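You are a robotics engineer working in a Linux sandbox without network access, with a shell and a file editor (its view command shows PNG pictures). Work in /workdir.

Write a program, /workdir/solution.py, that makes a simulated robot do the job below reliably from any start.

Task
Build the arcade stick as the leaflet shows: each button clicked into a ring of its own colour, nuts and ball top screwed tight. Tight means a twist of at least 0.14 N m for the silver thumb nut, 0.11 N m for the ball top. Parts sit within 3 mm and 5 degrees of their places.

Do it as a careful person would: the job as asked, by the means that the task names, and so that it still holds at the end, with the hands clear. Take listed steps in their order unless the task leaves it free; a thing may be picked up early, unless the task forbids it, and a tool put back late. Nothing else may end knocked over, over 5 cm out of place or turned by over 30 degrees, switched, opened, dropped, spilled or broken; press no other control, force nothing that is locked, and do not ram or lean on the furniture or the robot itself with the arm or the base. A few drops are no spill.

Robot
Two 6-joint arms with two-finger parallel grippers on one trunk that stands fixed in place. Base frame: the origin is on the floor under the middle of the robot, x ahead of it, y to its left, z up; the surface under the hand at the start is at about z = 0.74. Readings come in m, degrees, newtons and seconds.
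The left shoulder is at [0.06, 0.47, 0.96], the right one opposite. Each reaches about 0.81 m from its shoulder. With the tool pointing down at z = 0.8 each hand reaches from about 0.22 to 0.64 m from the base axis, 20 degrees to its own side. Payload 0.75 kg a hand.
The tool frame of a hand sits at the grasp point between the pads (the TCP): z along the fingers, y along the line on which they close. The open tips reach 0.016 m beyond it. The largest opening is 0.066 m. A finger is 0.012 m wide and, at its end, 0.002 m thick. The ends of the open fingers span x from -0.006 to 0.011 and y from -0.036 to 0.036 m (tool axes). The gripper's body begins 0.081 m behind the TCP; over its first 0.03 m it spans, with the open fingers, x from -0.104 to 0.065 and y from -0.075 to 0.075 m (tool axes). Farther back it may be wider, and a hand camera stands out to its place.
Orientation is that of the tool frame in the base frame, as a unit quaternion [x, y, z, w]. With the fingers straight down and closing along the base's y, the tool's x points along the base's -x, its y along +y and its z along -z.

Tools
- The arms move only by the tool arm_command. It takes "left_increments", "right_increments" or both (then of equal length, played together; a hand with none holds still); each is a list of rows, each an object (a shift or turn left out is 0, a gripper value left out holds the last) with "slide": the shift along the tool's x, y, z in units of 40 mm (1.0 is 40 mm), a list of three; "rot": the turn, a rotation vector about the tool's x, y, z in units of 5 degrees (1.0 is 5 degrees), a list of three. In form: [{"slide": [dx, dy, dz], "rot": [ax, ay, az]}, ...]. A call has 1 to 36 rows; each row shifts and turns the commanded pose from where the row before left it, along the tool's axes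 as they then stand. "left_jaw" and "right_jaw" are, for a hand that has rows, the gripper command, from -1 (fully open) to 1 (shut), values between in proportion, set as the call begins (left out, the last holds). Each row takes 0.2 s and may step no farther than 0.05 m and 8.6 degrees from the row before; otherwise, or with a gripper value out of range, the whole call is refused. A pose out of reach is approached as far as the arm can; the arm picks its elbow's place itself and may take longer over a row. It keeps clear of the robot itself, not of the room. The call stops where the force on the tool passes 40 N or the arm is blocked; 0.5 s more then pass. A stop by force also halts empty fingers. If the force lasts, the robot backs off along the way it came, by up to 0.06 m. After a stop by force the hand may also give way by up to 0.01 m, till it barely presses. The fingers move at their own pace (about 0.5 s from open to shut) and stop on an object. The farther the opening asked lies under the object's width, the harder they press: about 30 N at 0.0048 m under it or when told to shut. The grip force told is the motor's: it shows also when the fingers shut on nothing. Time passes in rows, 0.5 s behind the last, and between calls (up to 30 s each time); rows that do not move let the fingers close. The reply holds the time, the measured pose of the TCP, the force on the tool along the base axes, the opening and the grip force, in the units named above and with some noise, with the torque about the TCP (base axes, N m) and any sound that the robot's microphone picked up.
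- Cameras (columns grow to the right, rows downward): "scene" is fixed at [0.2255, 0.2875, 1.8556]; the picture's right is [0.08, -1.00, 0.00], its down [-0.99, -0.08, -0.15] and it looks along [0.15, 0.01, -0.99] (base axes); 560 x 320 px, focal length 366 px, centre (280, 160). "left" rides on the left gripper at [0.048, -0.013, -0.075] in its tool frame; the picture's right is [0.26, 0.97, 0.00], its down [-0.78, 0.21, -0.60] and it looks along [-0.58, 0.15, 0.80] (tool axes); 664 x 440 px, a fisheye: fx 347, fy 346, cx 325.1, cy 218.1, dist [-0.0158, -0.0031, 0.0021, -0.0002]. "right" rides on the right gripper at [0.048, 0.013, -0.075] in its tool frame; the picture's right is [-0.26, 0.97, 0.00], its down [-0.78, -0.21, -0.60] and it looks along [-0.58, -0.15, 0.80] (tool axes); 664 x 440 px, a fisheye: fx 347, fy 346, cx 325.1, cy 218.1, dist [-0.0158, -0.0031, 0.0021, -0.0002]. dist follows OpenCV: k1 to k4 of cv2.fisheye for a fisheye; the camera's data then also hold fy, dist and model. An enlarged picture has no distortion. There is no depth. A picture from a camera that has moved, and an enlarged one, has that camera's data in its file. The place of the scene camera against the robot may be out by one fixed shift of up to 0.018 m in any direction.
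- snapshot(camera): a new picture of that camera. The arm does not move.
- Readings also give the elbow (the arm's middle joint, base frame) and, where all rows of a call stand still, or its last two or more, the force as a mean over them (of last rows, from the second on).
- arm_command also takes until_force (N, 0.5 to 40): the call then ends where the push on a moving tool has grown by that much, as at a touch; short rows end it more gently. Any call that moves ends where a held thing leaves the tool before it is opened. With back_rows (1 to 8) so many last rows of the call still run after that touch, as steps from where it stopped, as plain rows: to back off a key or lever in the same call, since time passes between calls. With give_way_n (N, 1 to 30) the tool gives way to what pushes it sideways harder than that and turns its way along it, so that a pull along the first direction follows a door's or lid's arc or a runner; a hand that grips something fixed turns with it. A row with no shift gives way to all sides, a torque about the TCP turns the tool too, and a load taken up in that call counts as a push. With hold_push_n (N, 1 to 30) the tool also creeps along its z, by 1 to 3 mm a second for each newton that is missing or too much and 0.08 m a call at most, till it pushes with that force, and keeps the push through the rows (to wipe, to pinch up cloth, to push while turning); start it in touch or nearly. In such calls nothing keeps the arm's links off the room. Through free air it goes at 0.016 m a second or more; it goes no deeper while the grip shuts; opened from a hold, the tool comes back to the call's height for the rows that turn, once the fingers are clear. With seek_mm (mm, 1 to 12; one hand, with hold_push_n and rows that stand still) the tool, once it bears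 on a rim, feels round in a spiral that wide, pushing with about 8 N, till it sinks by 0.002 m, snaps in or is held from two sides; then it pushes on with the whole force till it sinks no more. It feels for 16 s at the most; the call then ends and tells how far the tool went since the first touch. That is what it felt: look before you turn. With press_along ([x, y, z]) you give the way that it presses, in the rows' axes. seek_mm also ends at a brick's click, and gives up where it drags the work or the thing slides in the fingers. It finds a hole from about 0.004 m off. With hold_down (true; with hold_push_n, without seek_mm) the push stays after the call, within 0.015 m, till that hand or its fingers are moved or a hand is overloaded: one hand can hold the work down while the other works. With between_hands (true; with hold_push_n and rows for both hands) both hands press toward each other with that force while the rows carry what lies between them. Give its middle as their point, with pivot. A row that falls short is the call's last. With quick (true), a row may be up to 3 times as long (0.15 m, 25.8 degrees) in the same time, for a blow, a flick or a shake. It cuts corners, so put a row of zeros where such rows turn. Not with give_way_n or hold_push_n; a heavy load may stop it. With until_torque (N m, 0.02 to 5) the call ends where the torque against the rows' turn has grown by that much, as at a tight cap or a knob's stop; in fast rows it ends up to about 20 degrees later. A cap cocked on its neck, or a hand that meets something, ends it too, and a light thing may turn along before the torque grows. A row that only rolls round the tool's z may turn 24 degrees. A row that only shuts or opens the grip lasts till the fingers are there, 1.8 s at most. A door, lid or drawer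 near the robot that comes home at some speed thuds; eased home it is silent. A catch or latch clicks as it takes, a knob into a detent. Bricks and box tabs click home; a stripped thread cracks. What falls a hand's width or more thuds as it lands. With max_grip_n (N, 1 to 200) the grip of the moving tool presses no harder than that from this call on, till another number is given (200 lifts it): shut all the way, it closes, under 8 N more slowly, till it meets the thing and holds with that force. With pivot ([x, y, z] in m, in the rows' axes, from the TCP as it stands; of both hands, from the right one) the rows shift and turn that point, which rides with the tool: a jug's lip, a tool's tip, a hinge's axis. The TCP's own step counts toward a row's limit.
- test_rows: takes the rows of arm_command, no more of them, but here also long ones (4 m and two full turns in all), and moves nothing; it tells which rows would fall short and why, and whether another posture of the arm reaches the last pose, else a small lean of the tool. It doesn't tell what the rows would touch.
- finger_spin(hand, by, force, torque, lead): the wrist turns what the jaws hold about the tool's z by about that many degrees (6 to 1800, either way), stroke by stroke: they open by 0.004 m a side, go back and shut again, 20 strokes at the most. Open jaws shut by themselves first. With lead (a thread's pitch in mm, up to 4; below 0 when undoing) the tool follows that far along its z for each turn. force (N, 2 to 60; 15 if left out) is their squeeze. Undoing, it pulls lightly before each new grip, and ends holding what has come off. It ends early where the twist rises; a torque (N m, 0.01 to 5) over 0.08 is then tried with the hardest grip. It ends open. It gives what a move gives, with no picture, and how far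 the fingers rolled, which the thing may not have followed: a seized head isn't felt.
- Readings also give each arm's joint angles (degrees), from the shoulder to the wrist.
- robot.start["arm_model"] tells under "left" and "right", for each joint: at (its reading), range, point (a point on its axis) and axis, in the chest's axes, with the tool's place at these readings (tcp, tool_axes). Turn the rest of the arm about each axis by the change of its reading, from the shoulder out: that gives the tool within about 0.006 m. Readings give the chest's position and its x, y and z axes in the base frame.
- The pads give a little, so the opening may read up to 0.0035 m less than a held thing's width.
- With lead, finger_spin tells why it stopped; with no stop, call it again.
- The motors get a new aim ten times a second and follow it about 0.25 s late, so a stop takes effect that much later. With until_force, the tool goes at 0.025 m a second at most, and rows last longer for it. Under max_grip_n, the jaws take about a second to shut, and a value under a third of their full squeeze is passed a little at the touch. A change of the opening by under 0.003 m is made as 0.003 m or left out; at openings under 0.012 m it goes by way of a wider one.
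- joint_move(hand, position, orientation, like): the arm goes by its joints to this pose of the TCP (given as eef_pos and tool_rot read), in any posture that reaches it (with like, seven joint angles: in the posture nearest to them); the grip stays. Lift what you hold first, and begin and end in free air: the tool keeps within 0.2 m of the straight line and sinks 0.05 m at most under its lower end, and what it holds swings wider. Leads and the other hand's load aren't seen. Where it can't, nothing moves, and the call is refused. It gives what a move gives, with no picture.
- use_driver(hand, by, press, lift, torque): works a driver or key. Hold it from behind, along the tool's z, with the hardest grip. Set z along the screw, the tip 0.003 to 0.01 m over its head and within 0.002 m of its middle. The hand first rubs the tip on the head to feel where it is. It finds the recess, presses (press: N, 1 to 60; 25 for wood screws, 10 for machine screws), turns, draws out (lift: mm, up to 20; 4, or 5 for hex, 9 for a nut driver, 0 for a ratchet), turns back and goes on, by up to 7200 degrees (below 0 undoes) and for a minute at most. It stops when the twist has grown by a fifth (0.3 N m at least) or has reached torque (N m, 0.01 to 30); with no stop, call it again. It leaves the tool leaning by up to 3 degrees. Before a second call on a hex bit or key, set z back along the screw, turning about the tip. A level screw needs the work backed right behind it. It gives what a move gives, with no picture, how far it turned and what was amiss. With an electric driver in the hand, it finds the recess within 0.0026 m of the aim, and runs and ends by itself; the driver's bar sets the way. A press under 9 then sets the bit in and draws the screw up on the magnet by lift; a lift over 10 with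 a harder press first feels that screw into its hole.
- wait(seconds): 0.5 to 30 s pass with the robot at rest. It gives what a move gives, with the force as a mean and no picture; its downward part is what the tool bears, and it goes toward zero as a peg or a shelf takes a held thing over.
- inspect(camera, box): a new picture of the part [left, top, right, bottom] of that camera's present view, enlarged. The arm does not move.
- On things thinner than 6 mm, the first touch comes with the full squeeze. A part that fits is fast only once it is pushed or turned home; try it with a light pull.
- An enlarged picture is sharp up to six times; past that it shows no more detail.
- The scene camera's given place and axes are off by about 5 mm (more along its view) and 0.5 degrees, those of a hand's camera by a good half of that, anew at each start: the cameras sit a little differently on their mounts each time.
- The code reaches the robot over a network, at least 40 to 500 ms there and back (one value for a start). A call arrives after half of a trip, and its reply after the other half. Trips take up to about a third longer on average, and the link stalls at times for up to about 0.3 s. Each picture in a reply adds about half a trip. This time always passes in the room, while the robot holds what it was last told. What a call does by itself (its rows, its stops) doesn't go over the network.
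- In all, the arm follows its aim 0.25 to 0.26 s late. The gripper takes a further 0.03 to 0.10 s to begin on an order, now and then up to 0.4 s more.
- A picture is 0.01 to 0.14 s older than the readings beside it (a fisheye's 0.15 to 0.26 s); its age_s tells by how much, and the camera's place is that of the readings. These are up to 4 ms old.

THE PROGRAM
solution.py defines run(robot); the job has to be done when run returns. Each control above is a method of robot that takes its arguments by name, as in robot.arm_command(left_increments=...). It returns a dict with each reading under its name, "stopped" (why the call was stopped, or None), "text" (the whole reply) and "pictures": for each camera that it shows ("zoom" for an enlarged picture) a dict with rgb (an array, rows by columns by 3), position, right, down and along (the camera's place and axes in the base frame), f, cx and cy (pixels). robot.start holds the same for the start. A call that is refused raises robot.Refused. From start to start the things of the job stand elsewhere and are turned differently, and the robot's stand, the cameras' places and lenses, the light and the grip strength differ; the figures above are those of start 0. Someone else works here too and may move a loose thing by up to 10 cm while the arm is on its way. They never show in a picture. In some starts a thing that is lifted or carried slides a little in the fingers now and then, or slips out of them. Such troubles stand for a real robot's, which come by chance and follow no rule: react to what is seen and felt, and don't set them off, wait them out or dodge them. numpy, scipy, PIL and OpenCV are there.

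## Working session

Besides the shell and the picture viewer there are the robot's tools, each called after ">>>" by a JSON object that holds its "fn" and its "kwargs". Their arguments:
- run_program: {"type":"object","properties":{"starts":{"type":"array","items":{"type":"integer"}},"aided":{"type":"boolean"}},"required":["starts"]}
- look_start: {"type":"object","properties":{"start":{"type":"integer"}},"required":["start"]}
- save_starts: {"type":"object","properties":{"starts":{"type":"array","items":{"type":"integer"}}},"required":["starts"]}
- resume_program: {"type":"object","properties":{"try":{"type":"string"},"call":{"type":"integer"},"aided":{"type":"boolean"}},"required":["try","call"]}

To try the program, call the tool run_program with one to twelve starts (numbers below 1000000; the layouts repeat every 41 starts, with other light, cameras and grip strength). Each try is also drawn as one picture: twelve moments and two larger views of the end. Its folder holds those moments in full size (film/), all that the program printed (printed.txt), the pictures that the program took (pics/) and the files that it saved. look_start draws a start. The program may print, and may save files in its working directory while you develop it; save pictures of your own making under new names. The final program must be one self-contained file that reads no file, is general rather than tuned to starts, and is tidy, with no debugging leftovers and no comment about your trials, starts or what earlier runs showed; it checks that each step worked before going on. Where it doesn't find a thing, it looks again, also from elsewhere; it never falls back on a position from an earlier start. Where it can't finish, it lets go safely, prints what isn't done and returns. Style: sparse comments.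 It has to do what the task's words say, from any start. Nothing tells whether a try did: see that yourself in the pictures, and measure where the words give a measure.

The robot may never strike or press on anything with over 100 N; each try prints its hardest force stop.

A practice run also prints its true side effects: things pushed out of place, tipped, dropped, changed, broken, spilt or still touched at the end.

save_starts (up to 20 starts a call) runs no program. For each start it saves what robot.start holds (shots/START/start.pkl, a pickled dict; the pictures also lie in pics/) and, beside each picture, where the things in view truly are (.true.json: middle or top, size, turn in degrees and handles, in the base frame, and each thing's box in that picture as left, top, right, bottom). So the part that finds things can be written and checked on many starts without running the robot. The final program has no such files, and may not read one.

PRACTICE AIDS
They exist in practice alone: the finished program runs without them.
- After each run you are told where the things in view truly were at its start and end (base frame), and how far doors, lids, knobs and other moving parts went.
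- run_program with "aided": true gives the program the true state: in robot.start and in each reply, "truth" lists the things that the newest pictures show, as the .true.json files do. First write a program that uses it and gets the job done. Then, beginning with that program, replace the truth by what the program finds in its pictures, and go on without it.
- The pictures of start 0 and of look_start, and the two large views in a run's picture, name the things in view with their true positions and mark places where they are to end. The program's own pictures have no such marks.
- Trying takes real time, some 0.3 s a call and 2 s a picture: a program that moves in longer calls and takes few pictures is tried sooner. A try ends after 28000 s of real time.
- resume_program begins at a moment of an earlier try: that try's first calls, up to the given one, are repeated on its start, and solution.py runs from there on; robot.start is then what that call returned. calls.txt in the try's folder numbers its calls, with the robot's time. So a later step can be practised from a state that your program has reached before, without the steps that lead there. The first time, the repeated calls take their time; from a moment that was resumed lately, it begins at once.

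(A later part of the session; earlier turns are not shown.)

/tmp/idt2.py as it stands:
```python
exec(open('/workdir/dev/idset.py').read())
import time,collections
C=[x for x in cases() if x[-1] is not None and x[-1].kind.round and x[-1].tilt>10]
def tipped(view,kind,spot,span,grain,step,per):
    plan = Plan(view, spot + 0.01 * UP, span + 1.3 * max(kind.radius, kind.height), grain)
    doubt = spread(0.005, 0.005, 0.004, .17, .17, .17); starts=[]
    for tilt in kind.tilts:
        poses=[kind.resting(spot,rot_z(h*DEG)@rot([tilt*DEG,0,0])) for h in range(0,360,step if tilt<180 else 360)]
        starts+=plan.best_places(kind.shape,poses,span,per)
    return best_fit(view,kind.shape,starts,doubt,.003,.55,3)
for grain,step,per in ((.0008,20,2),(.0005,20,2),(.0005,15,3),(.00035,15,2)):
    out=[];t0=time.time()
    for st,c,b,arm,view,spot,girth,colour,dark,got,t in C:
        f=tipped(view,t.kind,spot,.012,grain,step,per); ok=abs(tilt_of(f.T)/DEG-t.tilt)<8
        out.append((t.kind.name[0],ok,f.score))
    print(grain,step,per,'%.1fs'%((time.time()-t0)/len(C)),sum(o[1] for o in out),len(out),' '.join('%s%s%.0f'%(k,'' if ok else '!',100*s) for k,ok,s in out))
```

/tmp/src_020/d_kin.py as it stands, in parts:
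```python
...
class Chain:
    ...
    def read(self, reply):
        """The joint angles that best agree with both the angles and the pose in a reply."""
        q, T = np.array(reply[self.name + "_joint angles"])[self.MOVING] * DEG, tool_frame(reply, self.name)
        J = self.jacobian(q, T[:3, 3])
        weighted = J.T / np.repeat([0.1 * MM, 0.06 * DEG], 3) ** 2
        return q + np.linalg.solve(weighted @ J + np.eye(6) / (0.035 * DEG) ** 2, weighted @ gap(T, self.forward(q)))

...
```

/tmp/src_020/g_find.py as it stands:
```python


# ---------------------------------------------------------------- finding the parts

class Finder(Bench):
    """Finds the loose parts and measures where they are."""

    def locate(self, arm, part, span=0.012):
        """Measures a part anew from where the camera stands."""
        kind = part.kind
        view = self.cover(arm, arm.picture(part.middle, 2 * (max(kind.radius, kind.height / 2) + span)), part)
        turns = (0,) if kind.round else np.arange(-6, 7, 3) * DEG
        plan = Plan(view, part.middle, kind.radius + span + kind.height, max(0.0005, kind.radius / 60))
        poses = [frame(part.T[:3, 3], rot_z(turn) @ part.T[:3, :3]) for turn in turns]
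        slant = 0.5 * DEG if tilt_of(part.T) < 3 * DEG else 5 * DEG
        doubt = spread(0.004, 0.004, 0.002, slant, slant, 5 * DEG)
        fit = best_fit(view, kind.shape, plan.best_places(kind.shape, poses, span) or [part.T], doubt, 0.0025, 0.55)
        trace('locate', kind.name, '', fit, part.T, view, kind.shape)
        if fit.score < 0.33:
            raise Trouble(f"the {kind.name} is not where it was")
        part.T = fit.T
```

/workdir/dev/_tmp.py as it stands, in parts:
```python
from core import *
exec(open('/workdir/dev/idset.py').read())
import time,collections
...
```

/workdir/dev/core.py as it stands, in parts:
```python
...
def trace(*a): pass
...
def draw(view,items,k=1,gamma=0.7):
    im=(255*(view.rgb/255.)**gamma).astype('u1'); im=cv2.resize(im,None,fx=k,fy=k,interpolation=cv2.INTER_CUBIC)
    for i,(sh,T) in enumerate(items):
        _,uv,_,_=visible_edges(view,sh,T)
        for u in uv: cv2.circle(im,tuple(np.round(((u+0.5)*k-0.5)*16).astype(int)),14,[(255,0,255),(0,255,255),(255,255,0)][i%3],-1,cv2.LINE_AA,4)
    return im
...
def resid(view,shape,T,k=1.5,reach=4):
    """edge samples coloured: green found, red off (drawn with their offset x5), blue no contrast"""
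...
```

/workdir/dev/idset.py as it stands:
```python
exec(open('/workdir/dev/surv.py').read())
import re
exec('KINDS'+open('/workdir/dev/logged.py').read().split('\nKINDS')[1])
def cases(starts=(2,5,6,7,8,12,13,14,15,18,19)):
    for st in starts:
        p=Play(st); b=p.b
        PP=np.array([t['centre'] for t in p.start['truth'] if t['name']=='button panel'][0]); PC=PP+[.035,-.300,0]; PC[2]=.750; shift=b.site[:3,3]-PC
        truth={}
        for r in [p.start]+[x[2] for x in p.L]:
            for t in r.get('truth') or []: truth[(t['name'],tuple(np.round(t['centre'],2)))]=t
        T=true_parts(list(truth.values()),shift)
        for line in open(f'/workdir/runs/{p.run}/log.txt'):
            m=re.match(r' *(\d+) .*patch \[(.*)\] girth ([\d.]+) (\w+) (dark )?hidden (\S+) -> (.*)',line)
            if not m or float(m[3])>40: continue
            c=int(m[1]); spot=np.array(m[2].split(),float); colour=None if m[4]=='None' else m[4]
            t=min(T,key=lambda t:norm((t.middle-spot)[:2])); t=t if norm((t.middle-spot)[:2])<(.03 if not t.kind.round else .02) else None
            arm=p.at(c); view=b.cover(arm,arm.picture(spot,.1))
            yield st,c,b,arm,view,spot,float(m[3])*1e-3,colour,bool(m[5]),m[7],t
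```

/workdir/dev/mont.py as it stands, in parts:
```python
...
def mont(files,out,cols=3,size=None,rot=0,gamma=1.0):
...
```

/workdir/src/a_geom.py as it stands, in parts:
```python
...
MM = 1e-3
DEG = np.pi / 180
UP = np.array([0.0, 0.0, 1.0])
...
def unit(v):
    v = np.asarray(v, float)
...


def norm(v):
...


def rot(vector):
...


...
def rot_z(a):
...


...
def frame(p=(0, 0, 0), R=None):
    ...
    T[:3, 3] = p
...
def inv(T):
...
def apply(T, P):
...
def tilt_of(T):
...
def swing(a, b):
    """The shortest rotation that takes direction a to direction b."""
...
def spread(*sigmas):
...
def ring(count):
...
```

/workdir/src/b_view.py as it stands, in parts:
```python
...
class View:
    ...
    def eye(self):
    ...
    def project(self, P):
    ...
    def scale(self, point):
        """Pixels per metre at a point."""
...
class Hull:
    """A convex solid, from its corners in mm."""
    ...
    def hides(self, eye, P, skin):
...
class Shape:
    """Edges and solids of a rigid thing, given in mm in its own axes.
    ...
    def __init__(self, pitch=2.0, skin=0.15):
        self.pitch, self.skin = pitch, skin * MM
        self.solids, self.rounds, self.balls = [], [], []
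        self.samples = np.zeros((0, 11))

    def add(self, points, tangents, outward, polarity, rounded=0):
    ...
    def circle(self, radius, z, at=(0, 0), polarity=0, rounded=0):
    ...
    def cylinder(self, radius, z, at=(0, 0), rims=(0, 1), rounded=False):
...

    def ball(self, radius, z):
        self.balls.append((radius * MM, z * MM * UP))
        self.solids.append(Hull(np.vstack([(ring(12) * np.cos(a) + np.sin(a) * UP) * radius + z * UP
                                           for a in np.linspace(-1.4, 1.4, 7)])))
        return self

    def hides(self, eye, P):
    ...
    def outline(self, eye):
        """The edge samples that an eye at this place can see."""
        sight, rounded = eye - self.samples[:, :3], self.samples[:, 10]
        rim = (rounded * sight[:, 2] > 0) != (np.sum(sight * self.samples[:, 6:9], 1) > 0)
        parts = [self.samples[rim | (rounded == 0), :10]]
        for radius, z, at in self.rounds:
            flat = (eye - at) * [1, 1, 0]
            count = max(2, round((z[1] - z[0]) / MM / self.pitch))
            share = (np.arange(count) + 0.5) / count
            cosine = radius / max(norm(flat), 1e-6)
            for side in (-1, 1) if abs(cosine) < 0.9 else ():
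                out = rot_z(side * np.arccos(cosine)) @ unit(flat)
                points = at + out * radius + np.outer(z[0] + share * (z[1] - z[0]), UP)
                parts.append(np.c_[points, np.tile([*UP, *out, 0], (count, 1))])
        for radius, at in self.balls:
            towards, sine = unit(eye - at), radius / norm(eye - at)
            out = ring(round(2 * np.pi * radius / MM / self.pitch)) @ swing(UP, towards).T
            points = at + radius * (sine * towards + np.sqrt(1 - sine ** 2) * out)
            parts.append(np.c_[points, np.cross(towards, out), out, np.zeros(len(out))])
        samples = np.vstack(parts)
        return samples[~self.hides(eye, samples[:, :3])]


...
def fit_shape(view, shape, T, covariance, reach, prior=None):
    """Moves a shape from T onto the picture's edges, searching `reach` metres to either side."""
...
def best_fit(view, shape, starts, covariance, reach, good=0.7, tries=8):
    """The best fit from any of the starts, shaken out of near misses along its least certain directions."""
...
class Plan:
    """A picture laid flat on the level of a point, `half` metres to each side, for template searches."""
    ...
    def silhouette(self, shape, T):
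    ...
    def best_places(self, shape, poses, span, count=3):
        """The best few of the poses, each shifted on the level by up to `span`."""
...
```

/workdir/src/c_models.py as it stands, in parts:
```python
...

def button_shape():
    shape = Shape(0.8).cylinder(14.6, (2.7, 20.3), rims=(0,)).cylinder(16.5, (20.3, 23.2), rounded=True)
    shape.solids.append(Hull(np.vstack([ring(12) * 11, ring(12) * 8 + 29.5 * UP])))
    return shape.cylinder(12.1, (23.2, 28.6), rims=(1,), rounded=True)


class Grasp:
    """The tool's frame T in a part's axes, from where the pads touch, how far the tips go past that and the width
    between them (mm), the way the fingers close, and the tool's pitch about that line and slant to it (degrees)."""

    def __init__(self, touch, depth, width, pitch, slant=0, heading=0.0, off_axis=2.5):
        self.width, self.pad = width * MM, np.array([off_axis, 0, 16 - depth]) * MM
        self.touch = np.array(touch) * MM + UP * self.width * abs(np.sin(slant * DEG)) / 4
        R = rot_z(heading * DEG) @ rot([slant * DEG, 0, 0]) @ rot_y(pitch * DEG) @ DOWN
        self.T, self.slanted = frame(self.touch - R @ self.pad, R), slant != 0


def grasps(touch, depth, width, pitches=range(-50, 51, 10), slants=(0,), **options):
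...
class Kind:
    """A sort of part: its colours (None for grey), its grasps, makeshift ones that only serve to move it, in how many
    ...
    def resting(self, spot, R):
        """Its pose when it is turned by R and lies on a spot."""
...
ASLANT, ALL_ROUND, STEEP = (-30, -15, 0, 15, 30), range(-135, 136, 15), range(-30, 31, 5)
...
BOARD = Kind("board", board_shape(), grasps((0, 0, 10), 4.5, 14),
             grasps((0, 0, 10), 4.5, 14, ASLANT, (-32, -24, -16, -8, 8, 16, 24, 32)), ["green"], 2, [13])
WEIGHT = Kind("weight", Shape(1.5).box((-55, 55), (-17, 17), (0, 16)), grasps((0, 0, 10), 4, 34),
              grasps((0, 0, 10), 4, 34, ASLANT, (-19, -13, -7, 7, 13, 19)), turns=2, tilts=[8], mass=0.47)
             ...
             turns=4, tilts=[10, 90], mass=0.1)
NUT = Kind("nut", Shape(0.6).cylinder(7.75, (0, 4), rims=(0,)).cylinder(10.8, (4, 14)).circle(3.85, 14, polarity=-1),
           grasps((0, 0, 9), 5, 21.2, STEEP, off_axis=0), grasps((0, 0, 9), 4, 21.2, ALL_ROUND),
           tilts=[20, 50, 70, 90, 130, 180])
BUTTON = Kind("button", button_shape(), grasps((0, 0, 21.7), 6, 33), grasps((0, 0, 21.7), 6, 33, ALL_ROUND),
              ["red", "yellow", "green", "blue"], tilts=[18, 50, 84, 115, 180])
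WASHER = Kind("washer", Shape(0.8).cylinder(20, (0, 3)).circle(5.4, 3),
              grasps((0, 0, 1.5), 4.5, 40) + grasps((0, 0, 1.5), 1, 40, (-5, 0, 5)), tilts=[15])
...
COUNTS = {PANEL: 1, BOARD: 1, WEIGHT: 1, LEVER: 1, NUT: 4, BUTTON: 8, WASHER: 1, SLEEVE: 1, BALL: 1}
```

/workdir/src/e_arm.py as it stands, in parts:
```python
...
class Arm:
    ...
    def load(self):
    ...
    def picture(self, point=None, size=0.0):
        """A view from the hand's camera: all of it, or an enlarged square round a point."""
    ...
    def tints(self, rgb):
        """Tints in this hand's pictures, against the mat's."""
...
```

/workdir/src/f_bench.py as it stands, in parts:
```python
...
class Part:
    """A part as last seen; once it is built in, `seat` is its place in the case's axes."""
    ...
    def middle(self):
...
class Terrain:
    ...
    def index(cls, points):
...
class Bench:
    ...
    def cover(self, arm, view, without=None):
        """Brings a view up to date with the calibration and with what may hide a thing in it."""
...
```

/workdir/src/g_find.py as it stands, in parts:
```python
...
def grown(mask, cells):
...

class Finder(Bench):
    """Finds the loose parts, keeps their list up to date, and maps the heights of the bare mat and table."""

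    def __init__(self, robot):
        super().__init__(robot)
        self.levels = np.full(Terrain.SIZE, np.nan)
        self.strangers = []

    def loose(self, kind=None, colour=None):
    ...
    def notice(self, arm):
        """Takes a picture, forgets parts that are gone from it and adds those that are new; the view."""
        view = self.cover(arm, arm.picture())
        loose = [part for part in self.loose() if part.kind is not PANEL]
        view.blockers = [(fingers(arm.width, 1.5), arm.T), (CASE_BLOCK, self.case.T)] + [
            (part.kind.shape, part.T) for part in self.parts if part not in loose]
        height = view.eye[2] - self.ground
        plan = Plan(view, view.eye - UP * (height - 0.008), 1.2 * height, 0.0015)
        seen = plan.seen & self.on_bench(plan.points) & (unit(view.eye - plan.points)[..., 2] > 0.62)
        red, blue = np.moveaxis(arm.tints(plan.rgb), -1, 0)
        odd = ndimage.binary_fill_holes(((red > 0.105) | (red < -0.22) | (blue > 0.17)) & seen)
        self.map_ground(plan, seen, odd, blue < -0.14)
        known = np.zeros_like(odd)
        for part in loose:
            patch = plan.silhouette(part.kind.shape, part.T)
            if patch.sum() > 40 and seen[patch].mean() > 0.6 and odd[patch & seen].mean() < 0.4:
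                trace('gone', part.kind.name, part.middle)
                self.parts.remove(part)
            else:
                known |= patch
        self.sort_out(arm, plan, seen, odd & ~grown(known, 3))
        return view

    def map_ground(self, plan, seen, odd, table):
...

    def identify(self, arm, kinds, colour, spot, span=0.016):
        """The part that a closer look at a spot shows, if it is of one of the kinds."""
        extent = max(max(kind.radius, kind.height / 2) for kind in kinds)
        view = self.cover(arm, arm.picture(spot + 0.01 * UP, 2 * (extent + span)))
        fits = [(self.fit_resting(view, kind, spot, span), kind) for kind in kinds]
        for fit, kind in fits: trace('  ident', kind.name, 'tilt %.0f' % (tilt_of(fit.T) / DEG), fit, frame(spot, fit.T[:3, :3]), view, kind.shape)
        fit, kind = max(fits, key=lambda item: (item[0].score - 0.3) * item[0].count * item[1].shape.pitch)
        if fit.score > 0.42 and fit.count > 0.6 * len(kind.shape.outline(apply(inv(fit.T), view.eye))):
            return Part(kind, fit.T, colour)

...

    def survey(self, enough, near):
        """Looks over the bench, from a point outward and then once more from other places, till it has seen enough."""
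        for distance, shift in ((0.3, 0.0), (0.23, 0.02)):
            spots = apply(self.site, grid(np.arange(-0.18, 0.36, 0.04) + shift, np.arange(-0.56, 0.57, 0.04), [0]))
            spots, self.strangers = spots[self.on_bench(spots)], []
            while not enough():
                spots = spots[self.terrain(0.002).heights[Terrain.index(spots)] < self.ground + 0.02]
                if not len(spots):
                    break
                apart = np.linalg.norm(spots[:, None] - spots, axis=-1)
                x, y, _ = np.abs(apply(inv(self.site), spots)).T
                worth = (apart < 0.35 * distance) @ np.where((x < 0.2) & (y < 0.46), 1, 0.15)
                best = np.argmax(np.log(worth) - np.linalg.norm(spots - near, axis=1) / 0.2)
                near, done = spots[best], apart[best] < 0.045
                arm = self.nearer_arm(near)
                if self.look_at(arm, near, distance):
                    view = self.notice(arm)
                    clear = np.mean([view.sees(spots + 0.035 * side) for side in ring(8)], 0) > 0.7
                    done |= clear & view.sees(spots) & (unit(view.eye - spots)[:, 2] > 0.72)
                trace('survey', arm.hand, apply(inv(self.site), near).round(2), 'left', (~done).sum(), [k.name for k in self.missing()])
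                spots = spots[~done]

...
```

```bash
cd /workdir && cat > /tmp/idt3.py <<'E'
exec(open('/tmp/idt2.py').read().split('for grain,step')[0])
ims=[]
for st,c,b,arm,view,spot,girth,colour,dark,got,t in C:
    if (st,c) not in {(6,53),(7,78),(19,65),(19,188),(13,135),(14,121),(18,152),(14,118)}: continue
    fit=tipped(view,t.kind,spot,.012,.0004,15,2)
    print(st,c,'%.2f/%d'%(fit.score,fit.count),'tilt %.0f'%(tilt_of(fit.T)/DEG),'bottom %.1f'%((apply(fit.T,t.kind.corners)[:,2].min()-b.ground)*1e3),view.scale(spot))
    im=resid(view,t.kind.shape,fit.T,1.5); u=view.project(apply(fit.T,UP*t.kind.height/2))*1.5; h=int(1.5*view.scale(spot)*t.kind.radius*1.35); 
    im=cv2.getRectSubPix(im,(2*h,2*h),tuple(map(float,u))); ims.append(im)
mont(ims,'/workdir/pics/v.png',4,380)
E
dev/py < /tmp/idt3.py
```

```text
6 53 0.42/268 tilt 85 bottom -9.0 6644.905063323298
7 78 0.37/265 tilt 85 bottom -7.7 7492.492553799585
13 135 0.29/274 tilt 89 bottom -7.4 8121.7844505300245
14 118 0.32/312 tilt 94 bottom -12.0 7762.639502309553
14 121 0.24/283 tilt 90 bottom -6.9 10154.709344091863
18 152 0.21/280 tilt 93 bottom -9.4 10078.570323898986
19 65 0.43/277 tilt 85 bottom -8.8 7618.094199002258
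19 188 0.38/276 tilt 85 bottom -7.8 6163.808346018708
```

View /workdir/pics/v.png

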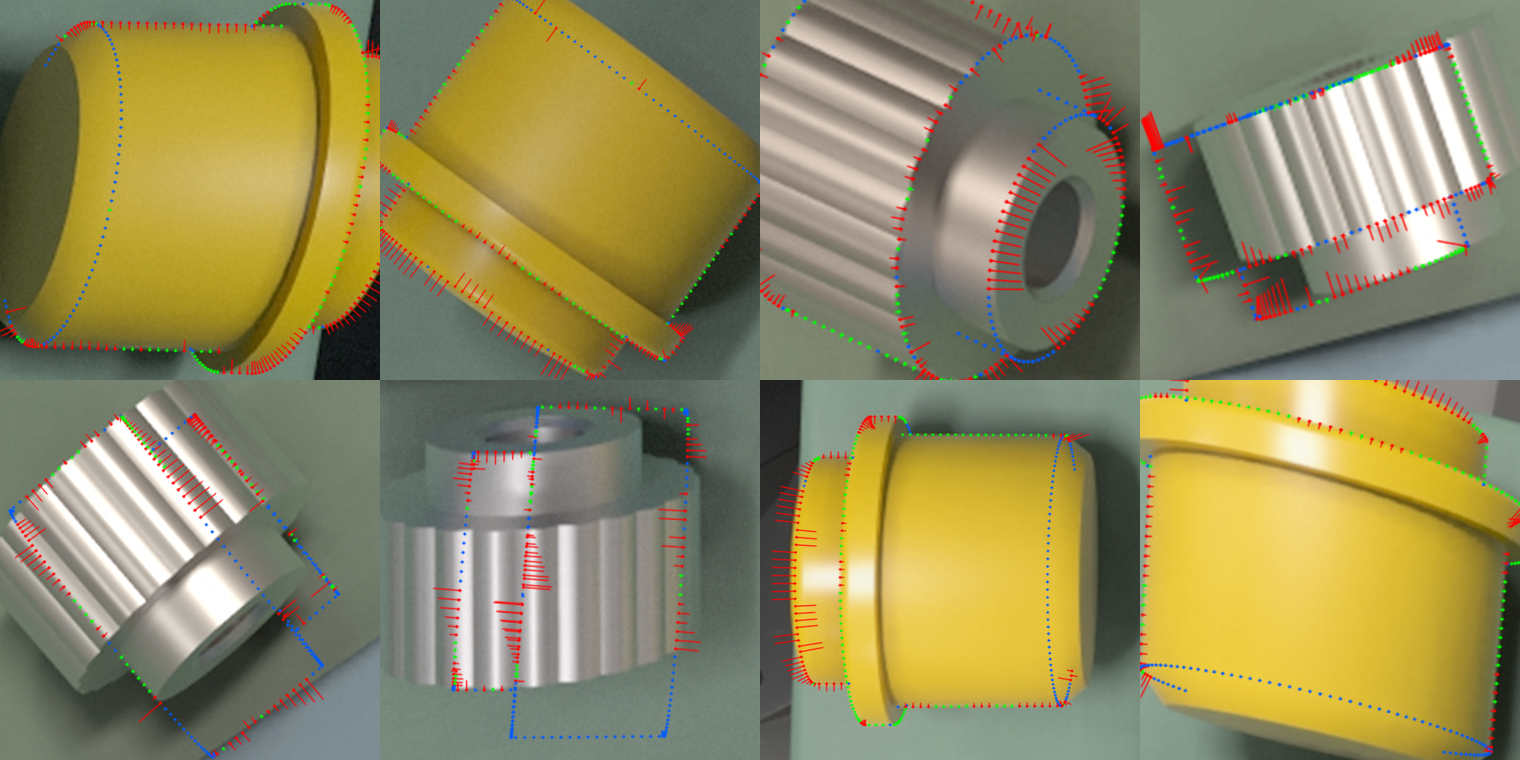

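```bash
cd /workdir && cat > /tmp/idt4.py <<'E'
exec(open('/tmp/idt2.py').read().split('for grain,step')[0])
def nut(rn=7,zn=4.5,rb=6.3,rk=10.8,rh=3.85,top=14):
    return Shape(.6).cylinder(rn,(.7,zn),rims=()).circle(rb,0).circle(rh,0,polarity=-1).cylinder(rk,(zn,top)).circle(rh,top,polarity=-1).cylinder(rb,(0,.1),rims=())
def but(rb=12.3,zc=2.5,r=14.6,f0=20.3,f1=23.2,rf=16.5,rp=12.1,zp=28.6):
    s=Shape(.8).cylinder(r,(zc,f0),rims=(0,),rounded=True).cylinder(rf,(f0,f1),rounded=True).circle(rb,0)
    s.solids+=[Hull(np.vstack([ring(24)*rb,ring(24)*r+zc*UP])),Hull(np.vstack([ring(12)*11+zc*UP,ring(12)*8+29.5*UP]))]
    return s.cylinder(rp,(f1,zp),rims=(1,),rounded=True)
from scipy.optimize import minimize
doubt = spread(0.005, 0.005, 0.004, .17, .17, .17)
for kind,make,x0 in ((NUT,nut,[7,4.5,6.3,10.8,3.85,14]),(BUTTON,but,[12.3,2.5,14.6,20.3,23.2,16.5,12.1,28.6])):
    kind.shape=make(*x0); D=[]
    for st,c,b,arm,view,spot,girth,colour,dark,got,t in C:
        if t.kind is not kind: continue
        best=None
        for h in range(0,360,20):
            T=kind.resting(np.r_[t.middle[:2],spot[2]],rot_z(h*DEG)@rot([t.tilt*DEG,0,0])); T[:3,3]+=t.middle-apply(T,UP*kind.height/2)
            plan = Plan(view, t.middle, .006 + 1.3 * max(kind.radius, kind.height), .0005) if h==0 else plan
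            for T in plan.best_places(kind.shape,[T],.006,2):
                f=fit_shape(view,kind.shape,T,doubt,.0025); best=f if best is None or f.score>best.score else best
        D.append((view,best,t)); 
    print(' '.join('%.0f/%.0f'%(100*f.score,tilt_of(f.T)/DEG) for v,f,t in D))
    if kind is NUT:
        ims=[]
        for view,fit,t in D:
            im=draw(view,[(kind.shape,fit.T)],1); u=view.project(apply(fit.T,UP*kind.height/2)); h=int(view.scale(t.middle)*kind.radius*1.8); ims.append(cv2.getRectSubPix(im,(2*h,2*h),tuple(map(float,u))))
        mont(ims,'/workdir/pics/v.png',6,250)
    x=np.array(x0,float)
    def sc(x):
        sh=make(*x); return np.mean([fit_shape(v,sh,f.T,doubt,.0008).score for v,f,t in D])
    s=sc(x); print('start',s)
    for step in (.4,.2):
        for i in range(len(x)):
            if kind is NUT and i in(3,) or kind is BUTTON and i==5: continue
            for d in (step,-step):
                while True:
                    y=x.copy(); y[i]+=d; s2=sc(y)
                    if s2<=s+.001: break
                    x,s=y,s2
    print(x,s)
E
time W=400 dev/py < /tmp/idt4.py
```

```text
24/56 52/17 50/17 20/84 27/89 31/93 25/89 32/91 27/95 31/96 16/87 34/92 37/90 34/92 29/89 40/54
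start 0.3226089737542255
[ 7.    4.3   6.9  10.8   3.85 14.  ] 0.3458643302500356
50/84 49/84 51/84 52/84 52/84 51/84 52/84 40/84 45/82 53/84 47/84 50/84 55/84 37/82 45/84 51/84 55/84 52/84 51/84 56/84
start 0.5010156507698629
[12.5  2.5 14.6 20.1 23.4 16.5 12.1 29. ] 0.6024107618773435
real	1m12.135s
user	1m10.517s
sys	0m0.783s
```

View /workdir/pics/v.png

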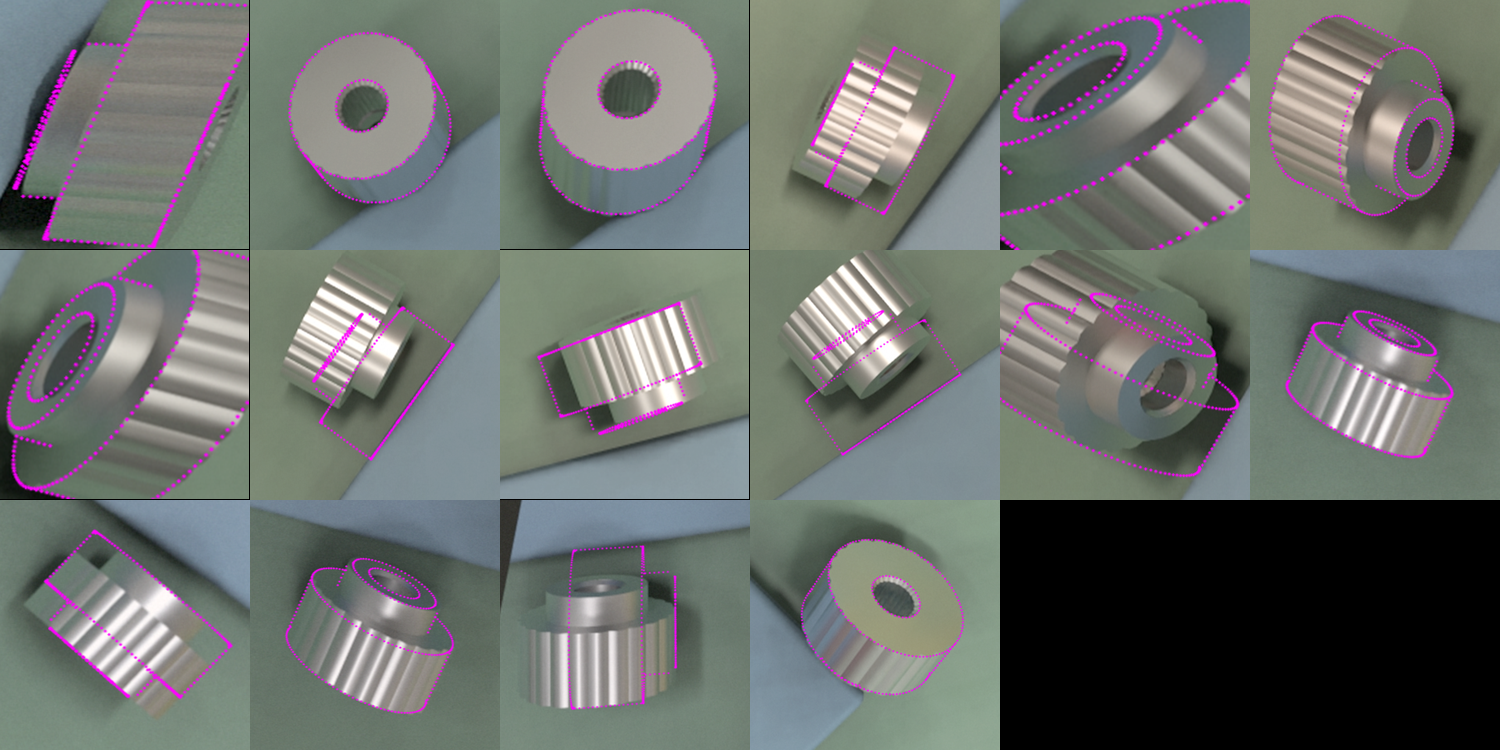

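```bash
cd /workdir && python3 - <<'E'
s=open('src/b_view.py').read()
s=s.replace('''        self.solids, self.rounds, self.balls = [], [], []
''','''        self.solids, self.rounds, self.balls = [], [], []
        self.grooves = np.zeros((0, 10))
''')
s=s.replace('''    def ball(self, radius, z):''','''    def knurl(self, radius, z, count):
        """Grooves along a cylinder, which show where they face the eye."""
        self.grooves = np.array([[*(out * radius + h * UP) * MM, *UP, *out, 0]
                                 for out in ring(count) for h in np.linspace(*z, 10)])
        return self

    def ball(self, radius, z):''')
s=s.replace('''        parts = [self.samples[rim | (rounded == 0), :10]]
''','''        facing = np.sum(unit(eye - self.grooves[:, :3]) * self.grooves[:, 6:9], 1) > 0.7
        parts = [self.samples[rim | (rounded == 0), :10], self.grooves[facing]]
''')
s=s.replace('''        return samples[~self.hides(eye, samples[:, :3])]
''','''        samples = samples[~self.hides(eye, samples[:, :3])]
        if not len(self.grooves):
            return samples
        cells = np.round(unit(samples[:, :3] - eye) @ swing(UP, -unit(eye))[:, :2] * norm(eye) / (self.pitch * MM))
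        return samples[np.unique(cells @ [1, 4096], return_index=True)[1]]
''')
open('src/b_view.py','w').write(s)
s=open('src/c_models.py').read()
old=s[s.index('def button_shape'):s.index('class Grasp')]
s=s.replace(old,'''def nut_shape():
    shape = Shape(0.6).cylinder(7, (0.5, 4.3), rims=()).cylinder(6.5, (0, 0.5), rims=(0,)).cylinder(10.8, (4.3, 14))
    return shape.circle(3.85, 0, polarity=-1).circle(3.85, 14, polarity=-1).knurl(10.8, (4.8, 13.5), 24)


def button_shape():
    shape = Shape(0.8).circle(12.5, 0).cylinder(14.6, (2.5, 20.1), rims=(0,), rounded=True)
    shape.cylinder(16.5, (20.1, 23.4), rounded=True).cylinder(12.1, (23.4, 29), rims=(1,), rounded=True)
    shape.solids.append(Hull(np.vstack([ring(24) * 12.5, ring(24) * 14.6 + 2.5 * UP, ring(12) * 8 + 29.5 * UP])))
    return shape


''')
old=s[s.index('NUT = Kind'):s.index('BUTTON = Kind')]
s=s.replace(old,'''NUT = Kind("nut", nut_shape(), grasps((0, 0, 9), 5, 21.2, STEEP, off_axis=0), grasps((0, 0, 9), 4, 21.2, ALL_ROUND),
           tilts=[20, 50, 70, 90, 130, 180])
''')
s=s.replace('["green"], 2, [13])','["green", None], 2, [13])')
open('src/c_models.py','w').write(s)
E
cat > /tmp/idt5.py <<'E'
exec(open('/tmp/idt2.py').read().split('for grain,step')[0])
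ims=[];out=[];t0=time.time()
for st,c,b,arm,view,spot,girth,colour,dark,got,t in C:
    kind=t.kind
    if kind is not NUT: continue
    fit=tipped(view,kind,spot,.012,.0004,15,3); out.append('%d/%d:%.0f/%d/%.0f'%(st,c,100*fit.score,fit.count,tilt_of(fit.T)/DEG))
    im=draw(view,[(kind.shape,fit.T)],1); u=view.project(apply(fit.T,UP*kind.height/2)); h=int(norm(view.project(t.middle+.02*view.T[:3,0])-view.project(t.middle))); ims.append(cv2.getRectSubPix(im,(2*h,2*h),tuple(map(float,u))))
print(*out,time.time()-t0); mont(ims,'/workdir/pics/v.png',6,230)
E
W=400 dev/py < /tmp/idt5.py
```

```text
2/54:43/250/52 12/70:54/203/17 12/76:50/208/16 13/89:38/259/90 13/105:33/271/89 13/135:41/276/92 13/164:32/265/92 14/83:45/205/87 14/118:45/256/90 14/121:45/263/91 14/124:33/276/93 18/68:38/264/91 18/74:51/199/90 18/149:37/260/92 18/152:42/263/91 19/173:46/220/54 17.788241147994995
```

View /workdir/pics/v.png

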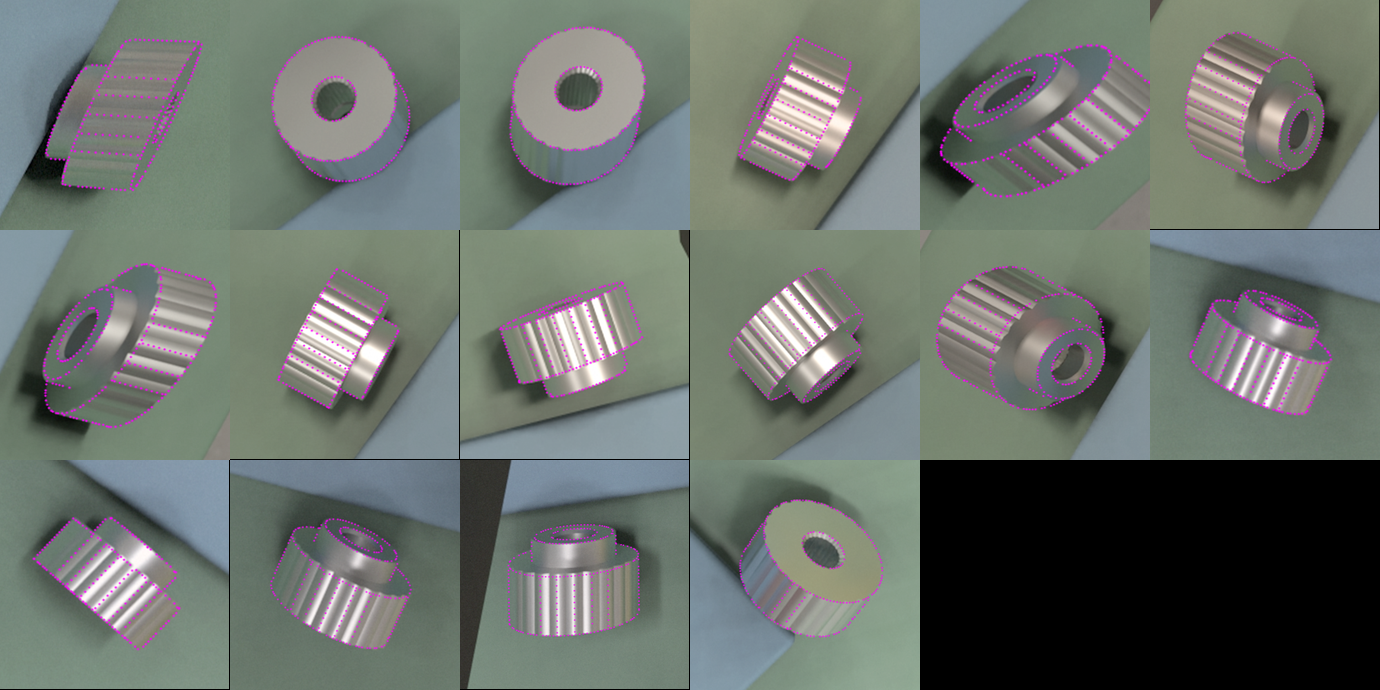

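```bash
cd /workdir && python3 - <<'E'
s=open('src/g_find.py').read()
old=s[s.index('    def identify('):s.index('    def survey(')]
s=s.replace(old,'''    def identify(self, arm, kinds, colour, spot, span=0.014):
        """The part that a closer look at a spot shows, if it is of one of the kinds."""
        extent = max(max(kind.radius, kind.height / 2) for kind in kinds)
        view = self.cover(arm, arm.picture(spot + 0.01 * UP, 2 * (extent + span)))
        plan, best = Plan(view, spot + 0.01 * UP, 2 * extent + span, 0.001), (0.0, None)
        odd = oddities(arm.tints(plan.rgb), plan.seen)
        for tipped, kind in itertools.product((False, True), kinds):
            if tipped and (best[0] > 0.2 or not kind.tilts):
                continue
            fit = self.fit_resting(view, kind, spot, span, tipped)
            inside = plan.silhouette(kind.shape, fit.T)
            round_it = grown(inside, 5) & ~grown(inside, 2) & plan.seen
            whole = fit.count > 0.6 * len(kind.shape.outline(apply(inv(fit.T), view.eye)))
            filled = whole and odd[inside & plan.seen].mean() - odd[round_it].mean()
            merit = fit.score - 0.36 - 0.04 * tipped + 0.1 * (kind is NUT) - 0.5 * max(0.0, 0.55 - filled)
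            trace('  ident', kind.name, 'tilt %.0f filled %.2f merit %.2f' % (tilt_of(fit.T) / DEG, filled, merit), fit, frame(spot, fit.T[:3, :3]), view, kind.shape)
            best = max(best, (merit, Part(kind, fit.T, colour)), key=lambda item: item[0])
        return best[1]

    @staticmethod
    def fit_resting(view, kind, spot, span, tipped):
        """The best fit of a part that stands, or else lies, within `span` of a spot."""
        span += 0.4 * kind.reach
        plan = Plan(view, spot + 0.01 * UP, span + 1.3 * max(kind.radius, kind.height), kind.shape.pitch * 0.7 * MM)
        if tipped:
            headings = np.arange(0, 360, 15 if kind.round else 8) * DEG
            groups = [[kind.resting(spot, rot_z(heading) @ rot([tilt * DEG, 0, 0]))
                       for heading in headings[:1 if tilt == 180 else None]] for tilt in kind.tilts]
        else:
            spins = [0] if kind.round else np.arange(0, 360 / len(kind.turns), 5) * DEG
            groups = [[kind.resting(spot + height * UP, rot_z(spin)) for spin in spins]
                      for height in ((0, 0.012) if kind is WASHER else (0,))]
        starts = [T for poses in groups for T in plan.best_places(kind.shape, poses, span) or poses[:1]]
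        slant = (10 if tipped else 0.5) * DEG
        return best_fit(view, kind.shape, starts, spread(0.005, 0.005, 0.004, slant, slant, 10 * DEG), 0.003, 0.55, 3)

''')
s=s.replace('''class Finder(Bench):''','''def oddities(tints, seen):
    """Where neither the mat nor the table shows."""
    red, blue = np.moveaxis(tints, -1, 0)
    odd = ((red > 0.105) | (red < -0.22) | (blue > 0.17)) & seen
    return ndimage.binary_fill_holes(odd | ndimage.binary_closing(odd, iterations=2))


class Finder(Bench):''')
s=s.replace('''        red, blue = np.moveaxis(arm.tints(plan.rgb), -1, 0)
        odd = ndimage.binary_fill_holes(((red > 0.105) | (red < -0.22) | (blue > 0.17)) & seen)
        self.map_ground(plan, seen, odd, blue < -0.14)
''','''        tints = arm.tints(plan.rgb)
        odd = oddities(tints, seen)
        self.map_ground(plan, seen, odd, tints[..., 1] < -0.14)
''')
open('src/g_find.py','w').write(s)
E
cat > /tmp/idt6.py <<'E'
exec(open('/workdir/dev/idset.py').read())
import core,time,sys
from multiprocessing import Pool
def job(st):
    out=[]
    for st,c,b,arm,view,spot,girth,colour,dark,got,t in cases((st,)):
        tr=[]; core.trace=lambda *a:tr.append('%s %s %.2f'%(a[1][:4],a[2].replace('tilt ','').replace('filled ','').replace('merit ',''),a[3].score))
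        kinds=[k for k in COUNTS if colour in k.colours and .62<girth/k.girth<1.6 and not(k is NUT and dark)]
        t0=time.time(); p=b.identify(arm,kinds,colour,spot)
        d=None if p is None or t is None else ((p.middle-t.middle)*1e3)
        out.append((st,c,colour,girth,t and t.kind.name,t and t.tilt,p and p.kind.name,p and tilt_of(p.T)/DEG,d,tr,time.time()-t0,spot))
    return out
R=sum(Pool(2).map(job,(2,5,6,7,8,12,13,14,15,18,19)),[]); pickle.dump(R,open('/tmp/R.pkl','wb'))
E
cat > /tmp/idt7.py <<'E'
R=pickle.load(open('/tmp/R.pkl','rb')); import collections
good=collections.defaultdict(list)
for st,c,colour,girth,tk,tt,pk,pt,d,tr,dt,spot in R:
    if tk==pk and (pk is None or abs(tt-pt)<6 and norm(d)<9):
        if pk: good[pk].append(d)
    elif tk is None and (pk in('button','ball top')) and pt<3: good['?'+pk].append(np.zeros(3))
    else: print(st,c,colour,'g%.0f'%(girth*1e3),tk,tt,'->',pk,pt and round(pt),d is not None and d.round(0),'|',' | '.join(tr))
for k,v in good.items(): print(k,len(v),np.mean(v,0).round(1),np.std(v,0).round(1))
print(np.mean([r[10] for r in R]))
E
time dev/py < /tmp/idt6.py; W=230 N=80 dev/py < /tmp/idt7.py
```

```text
2 85 None g10 board 12 -> None None False | nut 0 0.21 -0.34 0.09 | nut 56 0.30 -0.10 0.33
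2 88 None g8 board 12 -> None None False | nut 0 0.06 -0.43 0.08 | nut 51 0.00 -0.38 0.20
2 155 None g10 board 12 -> None None False | nut 0 0.06 -0.41 0.10 | nut 50 0.00 -0.27 0.30
2 166 None g8 board 12 -> None None False | nut 0 0.19 -0.32 0.11 | nut 67 0.30 -0.16 0.27
2 169 green g11 board 12 -> None None False | butt 0 0.48 -0.30 0.10 | butt 78 0.31 -0.33 0.19
2 172 green g11 board 12 -> None None False | butt 0 -0.13 -0.65 0.05 | butt 48 0.51 -0.28 0.14
5 58 red g11 lever unit 0 -> None None False | butt 0 0.12 -0.48 0.09 | ball 0 0.11 -0.53 0.05 | butt 90 0.11 -0.36 0.26
5 65 None g12 nut 0 -> nut 9 [2. 1. 2.] | boar 0 0.04 -0.57 0.04 | weig 0 0.05 -0.57 0.04 | nut 0 0.96 0.18 0.44 | boar 11 0.06 -0.58 0.06 | weig 3 -0.14 -0.70 0.05 | nut 9 0.97 0.25 0.55
5 89 None g11 None None -> weight 0 False | weig 0 0.68 0.24 0.60 | nut 0 0.43 -0.23 0.09
5 96 None g15 None None -> weight 3 False | boar 0 0.45 -0.21 0.20 | weig 0 0.47 0.15 0.55 | nut 0 0.40 -0.27 0.07 | wash 0 0.51 -0.27 0.11 | boar 13 0.78 -0.05 0.35 | weig 3 0.56 0.16 0.56 | nut 57 0.41 -0.11 0.25 | wash 16 0.49 
5 99 None g12 None None -> weight 3 False | boar 0 0.76 -0.17 0.19 | weig 1 0.66 0.16 0.52 | nut 0 0.11 -0.41 0.08 | boar 7 0.82 -0.04 0.36 | weig 3 0.65 0.16 0.56 | nut 53 0.44 -0.15 0.21
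6 52 None g18 weight 0 -> weight 1 [ 6. -2. -9.] | boar 0 0.81 -0.12 0.24 | weig 1 0.00 0.11 0.75 | leve 0 0.11 -0.43 0.15 | wash 0 0.49 -0.27 0.12 | boar 13 0.97 -0.01 0.39 | weig 1 0.00 -0.04 0.64 | leve 86 0.10 -0.32 0.30 | was
6 54 None g13 board 16 -> None None False | boar 0 0.80 -0.14 0.22 | weig 0 0.48 -0.30 0.09 | nut 0 0.23 -0.31 0.10 | wash 0 0.41 -0.34 0.09 | boar 15 0.91 -0.03 0.37 | weig 7 0.46 -0.20 0.24 | nut 52 0.00 -0.30 0.28 | wash 16 0.4
6 87 None g11 board 16 -> None None False | weig 0 0.63 -0.14 0.22 | nut 0 0.22 -0.34 0.08 | weig 12 0.41 -0.24 0.23 | nut 26 0.22 -0.31 0.15
7 45 None g10 board 0 -> None None False | nut 0 0.22 -0.33 0.10 | nut 73 0.00 -0.27 0.30
7 50 green g12 None None -> board 0 False | boar 0 0.95 0.39 0.75 | butt 0 0.47 -0.34 0.06
7 51 green g12 board 0 -> None None False | butt 0 0.38 -0.38 0.06 | butt 86 0.47 -0.22 0.22
7 82 green g12 board 0 -> None None False | butt 0 0.31 -0.42 0.06 | butt 111 0.42 -0.11 0.36
7 119 None g10 board 0 -> None None False | nut 0 0.21 -0.30 0.13 | nut 127 0.23 -0.18 0.28
7 125 None g8 board 0 -> None None False | nut 0 -0.06 -0.48 0.08 | nut 87 0.06 -0.18 0.36
7 128 green g14 None None -> board 0 False | boar 0 0.97 0.27 0.63 | butt 0 0.38 -0.37 0.08
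7 148 None g8 board 0 -> None None False | nut 0 0.46 -0.25 0.05 | nut 75 0.00 -0.22 0.36
7 198 green g11 board 0 -> None None False | butt 0 0.41 -0.38 0.05 | butt 111 0.45 -0.10 0.35
7 199 None g8 board 0 -> None None False | nut 0 0.14 -0.37 0.09 | nut 93 0.00 -0.31 0.26
7 202 None g8 board 0 -> None None False | nut 0 0.28 -0.33 0.06 | nut 88 0.19 -0.18 0.30
8 41 None g8 board 0 -> None None False | nut 0 0.07 -0.44 0.06 | nut 75 0.00 -0.24 0.33
8 66 None g9 sleeve 0 -> None None False | nut 0 0.73 -0.16 0.10 | nut 50 0.71 -0.10 0.20
8 82 None g11 board 0 -> None None False | weig 0 0.53 -0.10 0.27 | nut 0 0.19 -0.31 0.13 | weig 4 0.63 -0.04 0.36 | nut 127 0.00 -0.33 0.24
12 44 None g11 board 0 -> weight 7 [11.  8. -1.] | weig 0 0.90 0.17 0.53 | nut 0 0.25 -0.33 0.08 | weig 7 0.91 0.33 0.73
12 48 None g18 weight 0 -> weight 1 [  6.  -2. -10.] | boar 0 0.75 -0.23 0.13 | weig 1 0.88 0.38 0.74 | leve 0 0.37 -0.30 0.15 | wash 0 0.54 -0.28 0.09
12 61 None g11 board 0 -> None None False | weig 0 0.42 -0.22 0.21 | nut 0 0.38 -0.20 0.15 | weig 8 0.36 -0.21 0.28 | nut 51 0.38 -0.09 0.29
12 68 None g12 nut 0 -> nut 62 [ 5. -7. -1.] | boar 0 0.33 -0.41 0.06 | weig 0 0.29 -0.42 0.07 | nut 0 0.79 -0.05 0.21 | boar 12 0.32 -0.47 0.05 | weig 13 0.31 -0.44 0.08 | nut 62 0.76 0.04 0.34
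12 86 green g10 board 0 -> None None False | butt 0 0.35 -0.37 0.09 | butt 88 0.26 -0.38 0.16
12 108 None g11 None None -> weight 13 False | weig 0 0.42 -0.14 0.29 | nut 0 0.05 -0.47 0.04 | weig 13 0.49 0.14 0.57 | nut 140 0.23 -0.16 0.30
12 111 green g11 board 0 -> None None False | butt 0 0.44 -0.33 0.09 | butt 90 0.40 -0.32 0.15
12 186 green g17 button 0 -> None None False | boar 0 0.35 -0.41 0.05 | butt 0 0.98 -0.12 0.24 | boar 12 -0.20 -0.69 0.09 | butt 17 0.97 -0.06 0.34
13 49 None g9 board 12 -> None None False | nut 0 0.18 -0.36 0.09 | nut 64 0.19 -0.35 0.13
13 50 None g8 board 12 -> None None False | nut 0 0.20 -0.37 0.07 | nut 71 0.00 -0.36 0.22
13 157 green g12 board 12 -> None None False | butt 0 0.49 -0.29 0.10 | butt 84 0.47 -0.23 0.21
14 43 None g10 board 6 -> None None False | nut 0 0.18 -0.35 0.09 | nut 52 0.32 -0.22 0.19
14 47 green g17 button 0 -> button 7 [-3.  2. -3.] | boar 0 0.01 -0.37 0.26 | butt 0 0.96 -0.02 0.34 | boar 19 0.03 -0.43 0.23 | butt 7 0.95 0.03 0.43
14 103 None g8 board 6 -> None None False | nut 0 0.20 -0.33 0.10 | nut 119 0.30 -0.20 0.23
15 52 None g18 weight 0 -> weight 7 [-1.  1. -0.] | boar 0 0.75 -0.09 0.27 | weig 1 0.91 0.09 0.45 | leve 0 0.43 -0.31 0.11 | wash 0 0.39 -0.37 0.07 | boar 11 0.77 -0.18 0.22 | weig 7 0.85 0.18 0.58 | leve 86 0.58 -0.09 0.31 | was
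18 71 green g15 button 0 -> button 15 [-2.  3. -6.] | boar 0 0.30 -0.44 0.04 | butt 0 0.99 -0.01 0.35 | boar 10 0.31 -0.43 0.09 | butt 15 0.99 0.03 0.43
18 83 None g18 None None -> weight 0 False | boar 0 0.39 -0.27 0.17 | weig 0 0.91 0.21 0.57 | leve 0 0.53 -0.18 0.19 | wash 0 0.52 -0.25 0.13
18 85 None g11 board 0 -> None None False | weig 0 0.62 -0.12 0.24 | nut 0 0.20 -0.33 0.11 | weig 14 0.63 -0.09 0.31 | nut 118 0.32 -0.11 0.31
18 92 None g18 weight 0 -> weight 8 [-1. -0. -2.] | boar 0 0.14 -0.42 0.15 | weig 1 0.92 0.11 0.47 | leve 0 0.28 -0.37 0.13 | wash 0 0.13 -0.53 0.04 | boar 18 0.80 -0.09 0.31 | weig 8 0.87 0.13 0.53 | leve 91 0.51 -0.21 0.21 | was
18 115 None g11 board 0 -> None None False | weig 0 0.00 -0.14 0.49 | nut 0 0.05 -0.37 0.14 | weig 5 0.00 -0.07 0.60 | nut 53 0.30 -0.12 0.31
18 137 None g9 board 0 -> None None False | nut 0 0.03 -0.44 0.08 | nut 129 0.02 -0.38 0.19
19 41 None g8 board 0 -> None None False | nut 0 0.09 -0.40 0.09 | nut 92 0.00 -0.23 0.35
19 51 None g11 board 0 -> None None False | weig 0 0.49 -0.01 0.38 | nut 0 0.06 -0.37 0.13 | weig 2 0.54 -0.02 0.39 | nut 54 0.30 -0.09 0.34
19 61 green g12 button 0 -> None None False | butt 0 0.90 -0.12 0.24 | butt 12 0.89 -0.15 0.25
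button 89 [-0.  -1.2 -2.4] [2.1 1.3 1.1]
weight 17 [ 0.8  0.2 -2.7] [1.8 1.5 1.8]
?button 12 [0. 0. 0.] [0. 0. 0.]
nut 65 [-0.5 -0.1  1.1] [2.5 1.4 1.7]
washer 13 [ 1.  -0.1 -0.3] [1.6 1.1 0.7]
?ball top 9 [0. 0. 0.] [0. 0. 0.]
sleeve 11 [ 0.5 -0.7  0.6] [2.3 1.4 0.8]
board 19 [-0.6  0.8  0.5] [1.9 1.  1.4]
lever unit 12 [-0.1  1.6 -1.6] [2.2 1.6 0.9]
ball top 1 [ 5.1  0.6 -1.3] [0. 0. 0.]
1.2691145839158051
real	3m41.798s
user	6m46.027s
sys	0m2.677s
```

```bash
cd /workdir && python3 - <<'E'
s=open('src/g_find.py').read()
s=s.replace('''            groups = [[kind.resting(spot + height * UP, rot_z(spin)) for spin in spins]
                      for height in ((0, 0.012) if kind is WASHER else (0,))]''','''            groups = [[kind.resting(np.r_[spot[:2], self.ground + height], rot_z(spin)) for spin in spins]
                      for height in (0, -self.MAT, 0.012)[:3 if kind is WASHER else 2]]''')
s=s.replace('''    @staticmethod
    def fit_resting(view, kind''','''    def fit_resting(self, view, kind''')
open('src/g_find.py','w').write(s)
E
dev/py <<'E'
exec(open('/workdir/dev/idset.py').read())
ims=[]
for st,c,b,arm,view,spot,girth,colour,dark,got,t in cases((5,12,14,18,19)):
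    if (st,c) not in {(12,44),(12,108),(12,68),(12,186),(19,61),(14,47),(18,71),(5,65)}: continue
    kind=WEIGHT if c in(44,108) else t.kind
    f=[b.fit_resting(view,kind,spot,.014,k) for k in(0,1)]; print(st,c,(spot[2]-b.ground).round(3),[('%.2f'%x.score,round(tilt_of(x.T)/DEG)) for x in f],view.scale(spot))
    ims.append(draw(view,[(kind.shape,x.T) for x in f[:1+(kind is WEIGHT)]]))
mont(ims,'/workdir/pics/v.png',4,380)
E
```

```text
5 65 -0.0 [('0.44', 0), ('0.55', 9)] 3968.87824951302
12 44 -0.0 [('0.53', 0), ('0.73', 7)] 3716.9941666978716
12 68 -0.008 [('0.62', 0), ('0.34', 62)] 3402.2076254227663
12 108 -0.008 [('0.29', 0), ('0.57', 13)] 2476.0679015319524
12 186 -0.008 [('0.58', 0), ('0.34', 17)] 3162.5510293647517
14 47 -0.008 [('0.62', 0), ('0.43', 7)] 3485.449275322875
18 71 -0.008 [('0.65', 0), ('0.43', 15)] 4363.764156007892
19 61 -0.0 [('0.52', 0), ('0.25', 12)] 5773.189335803905
```

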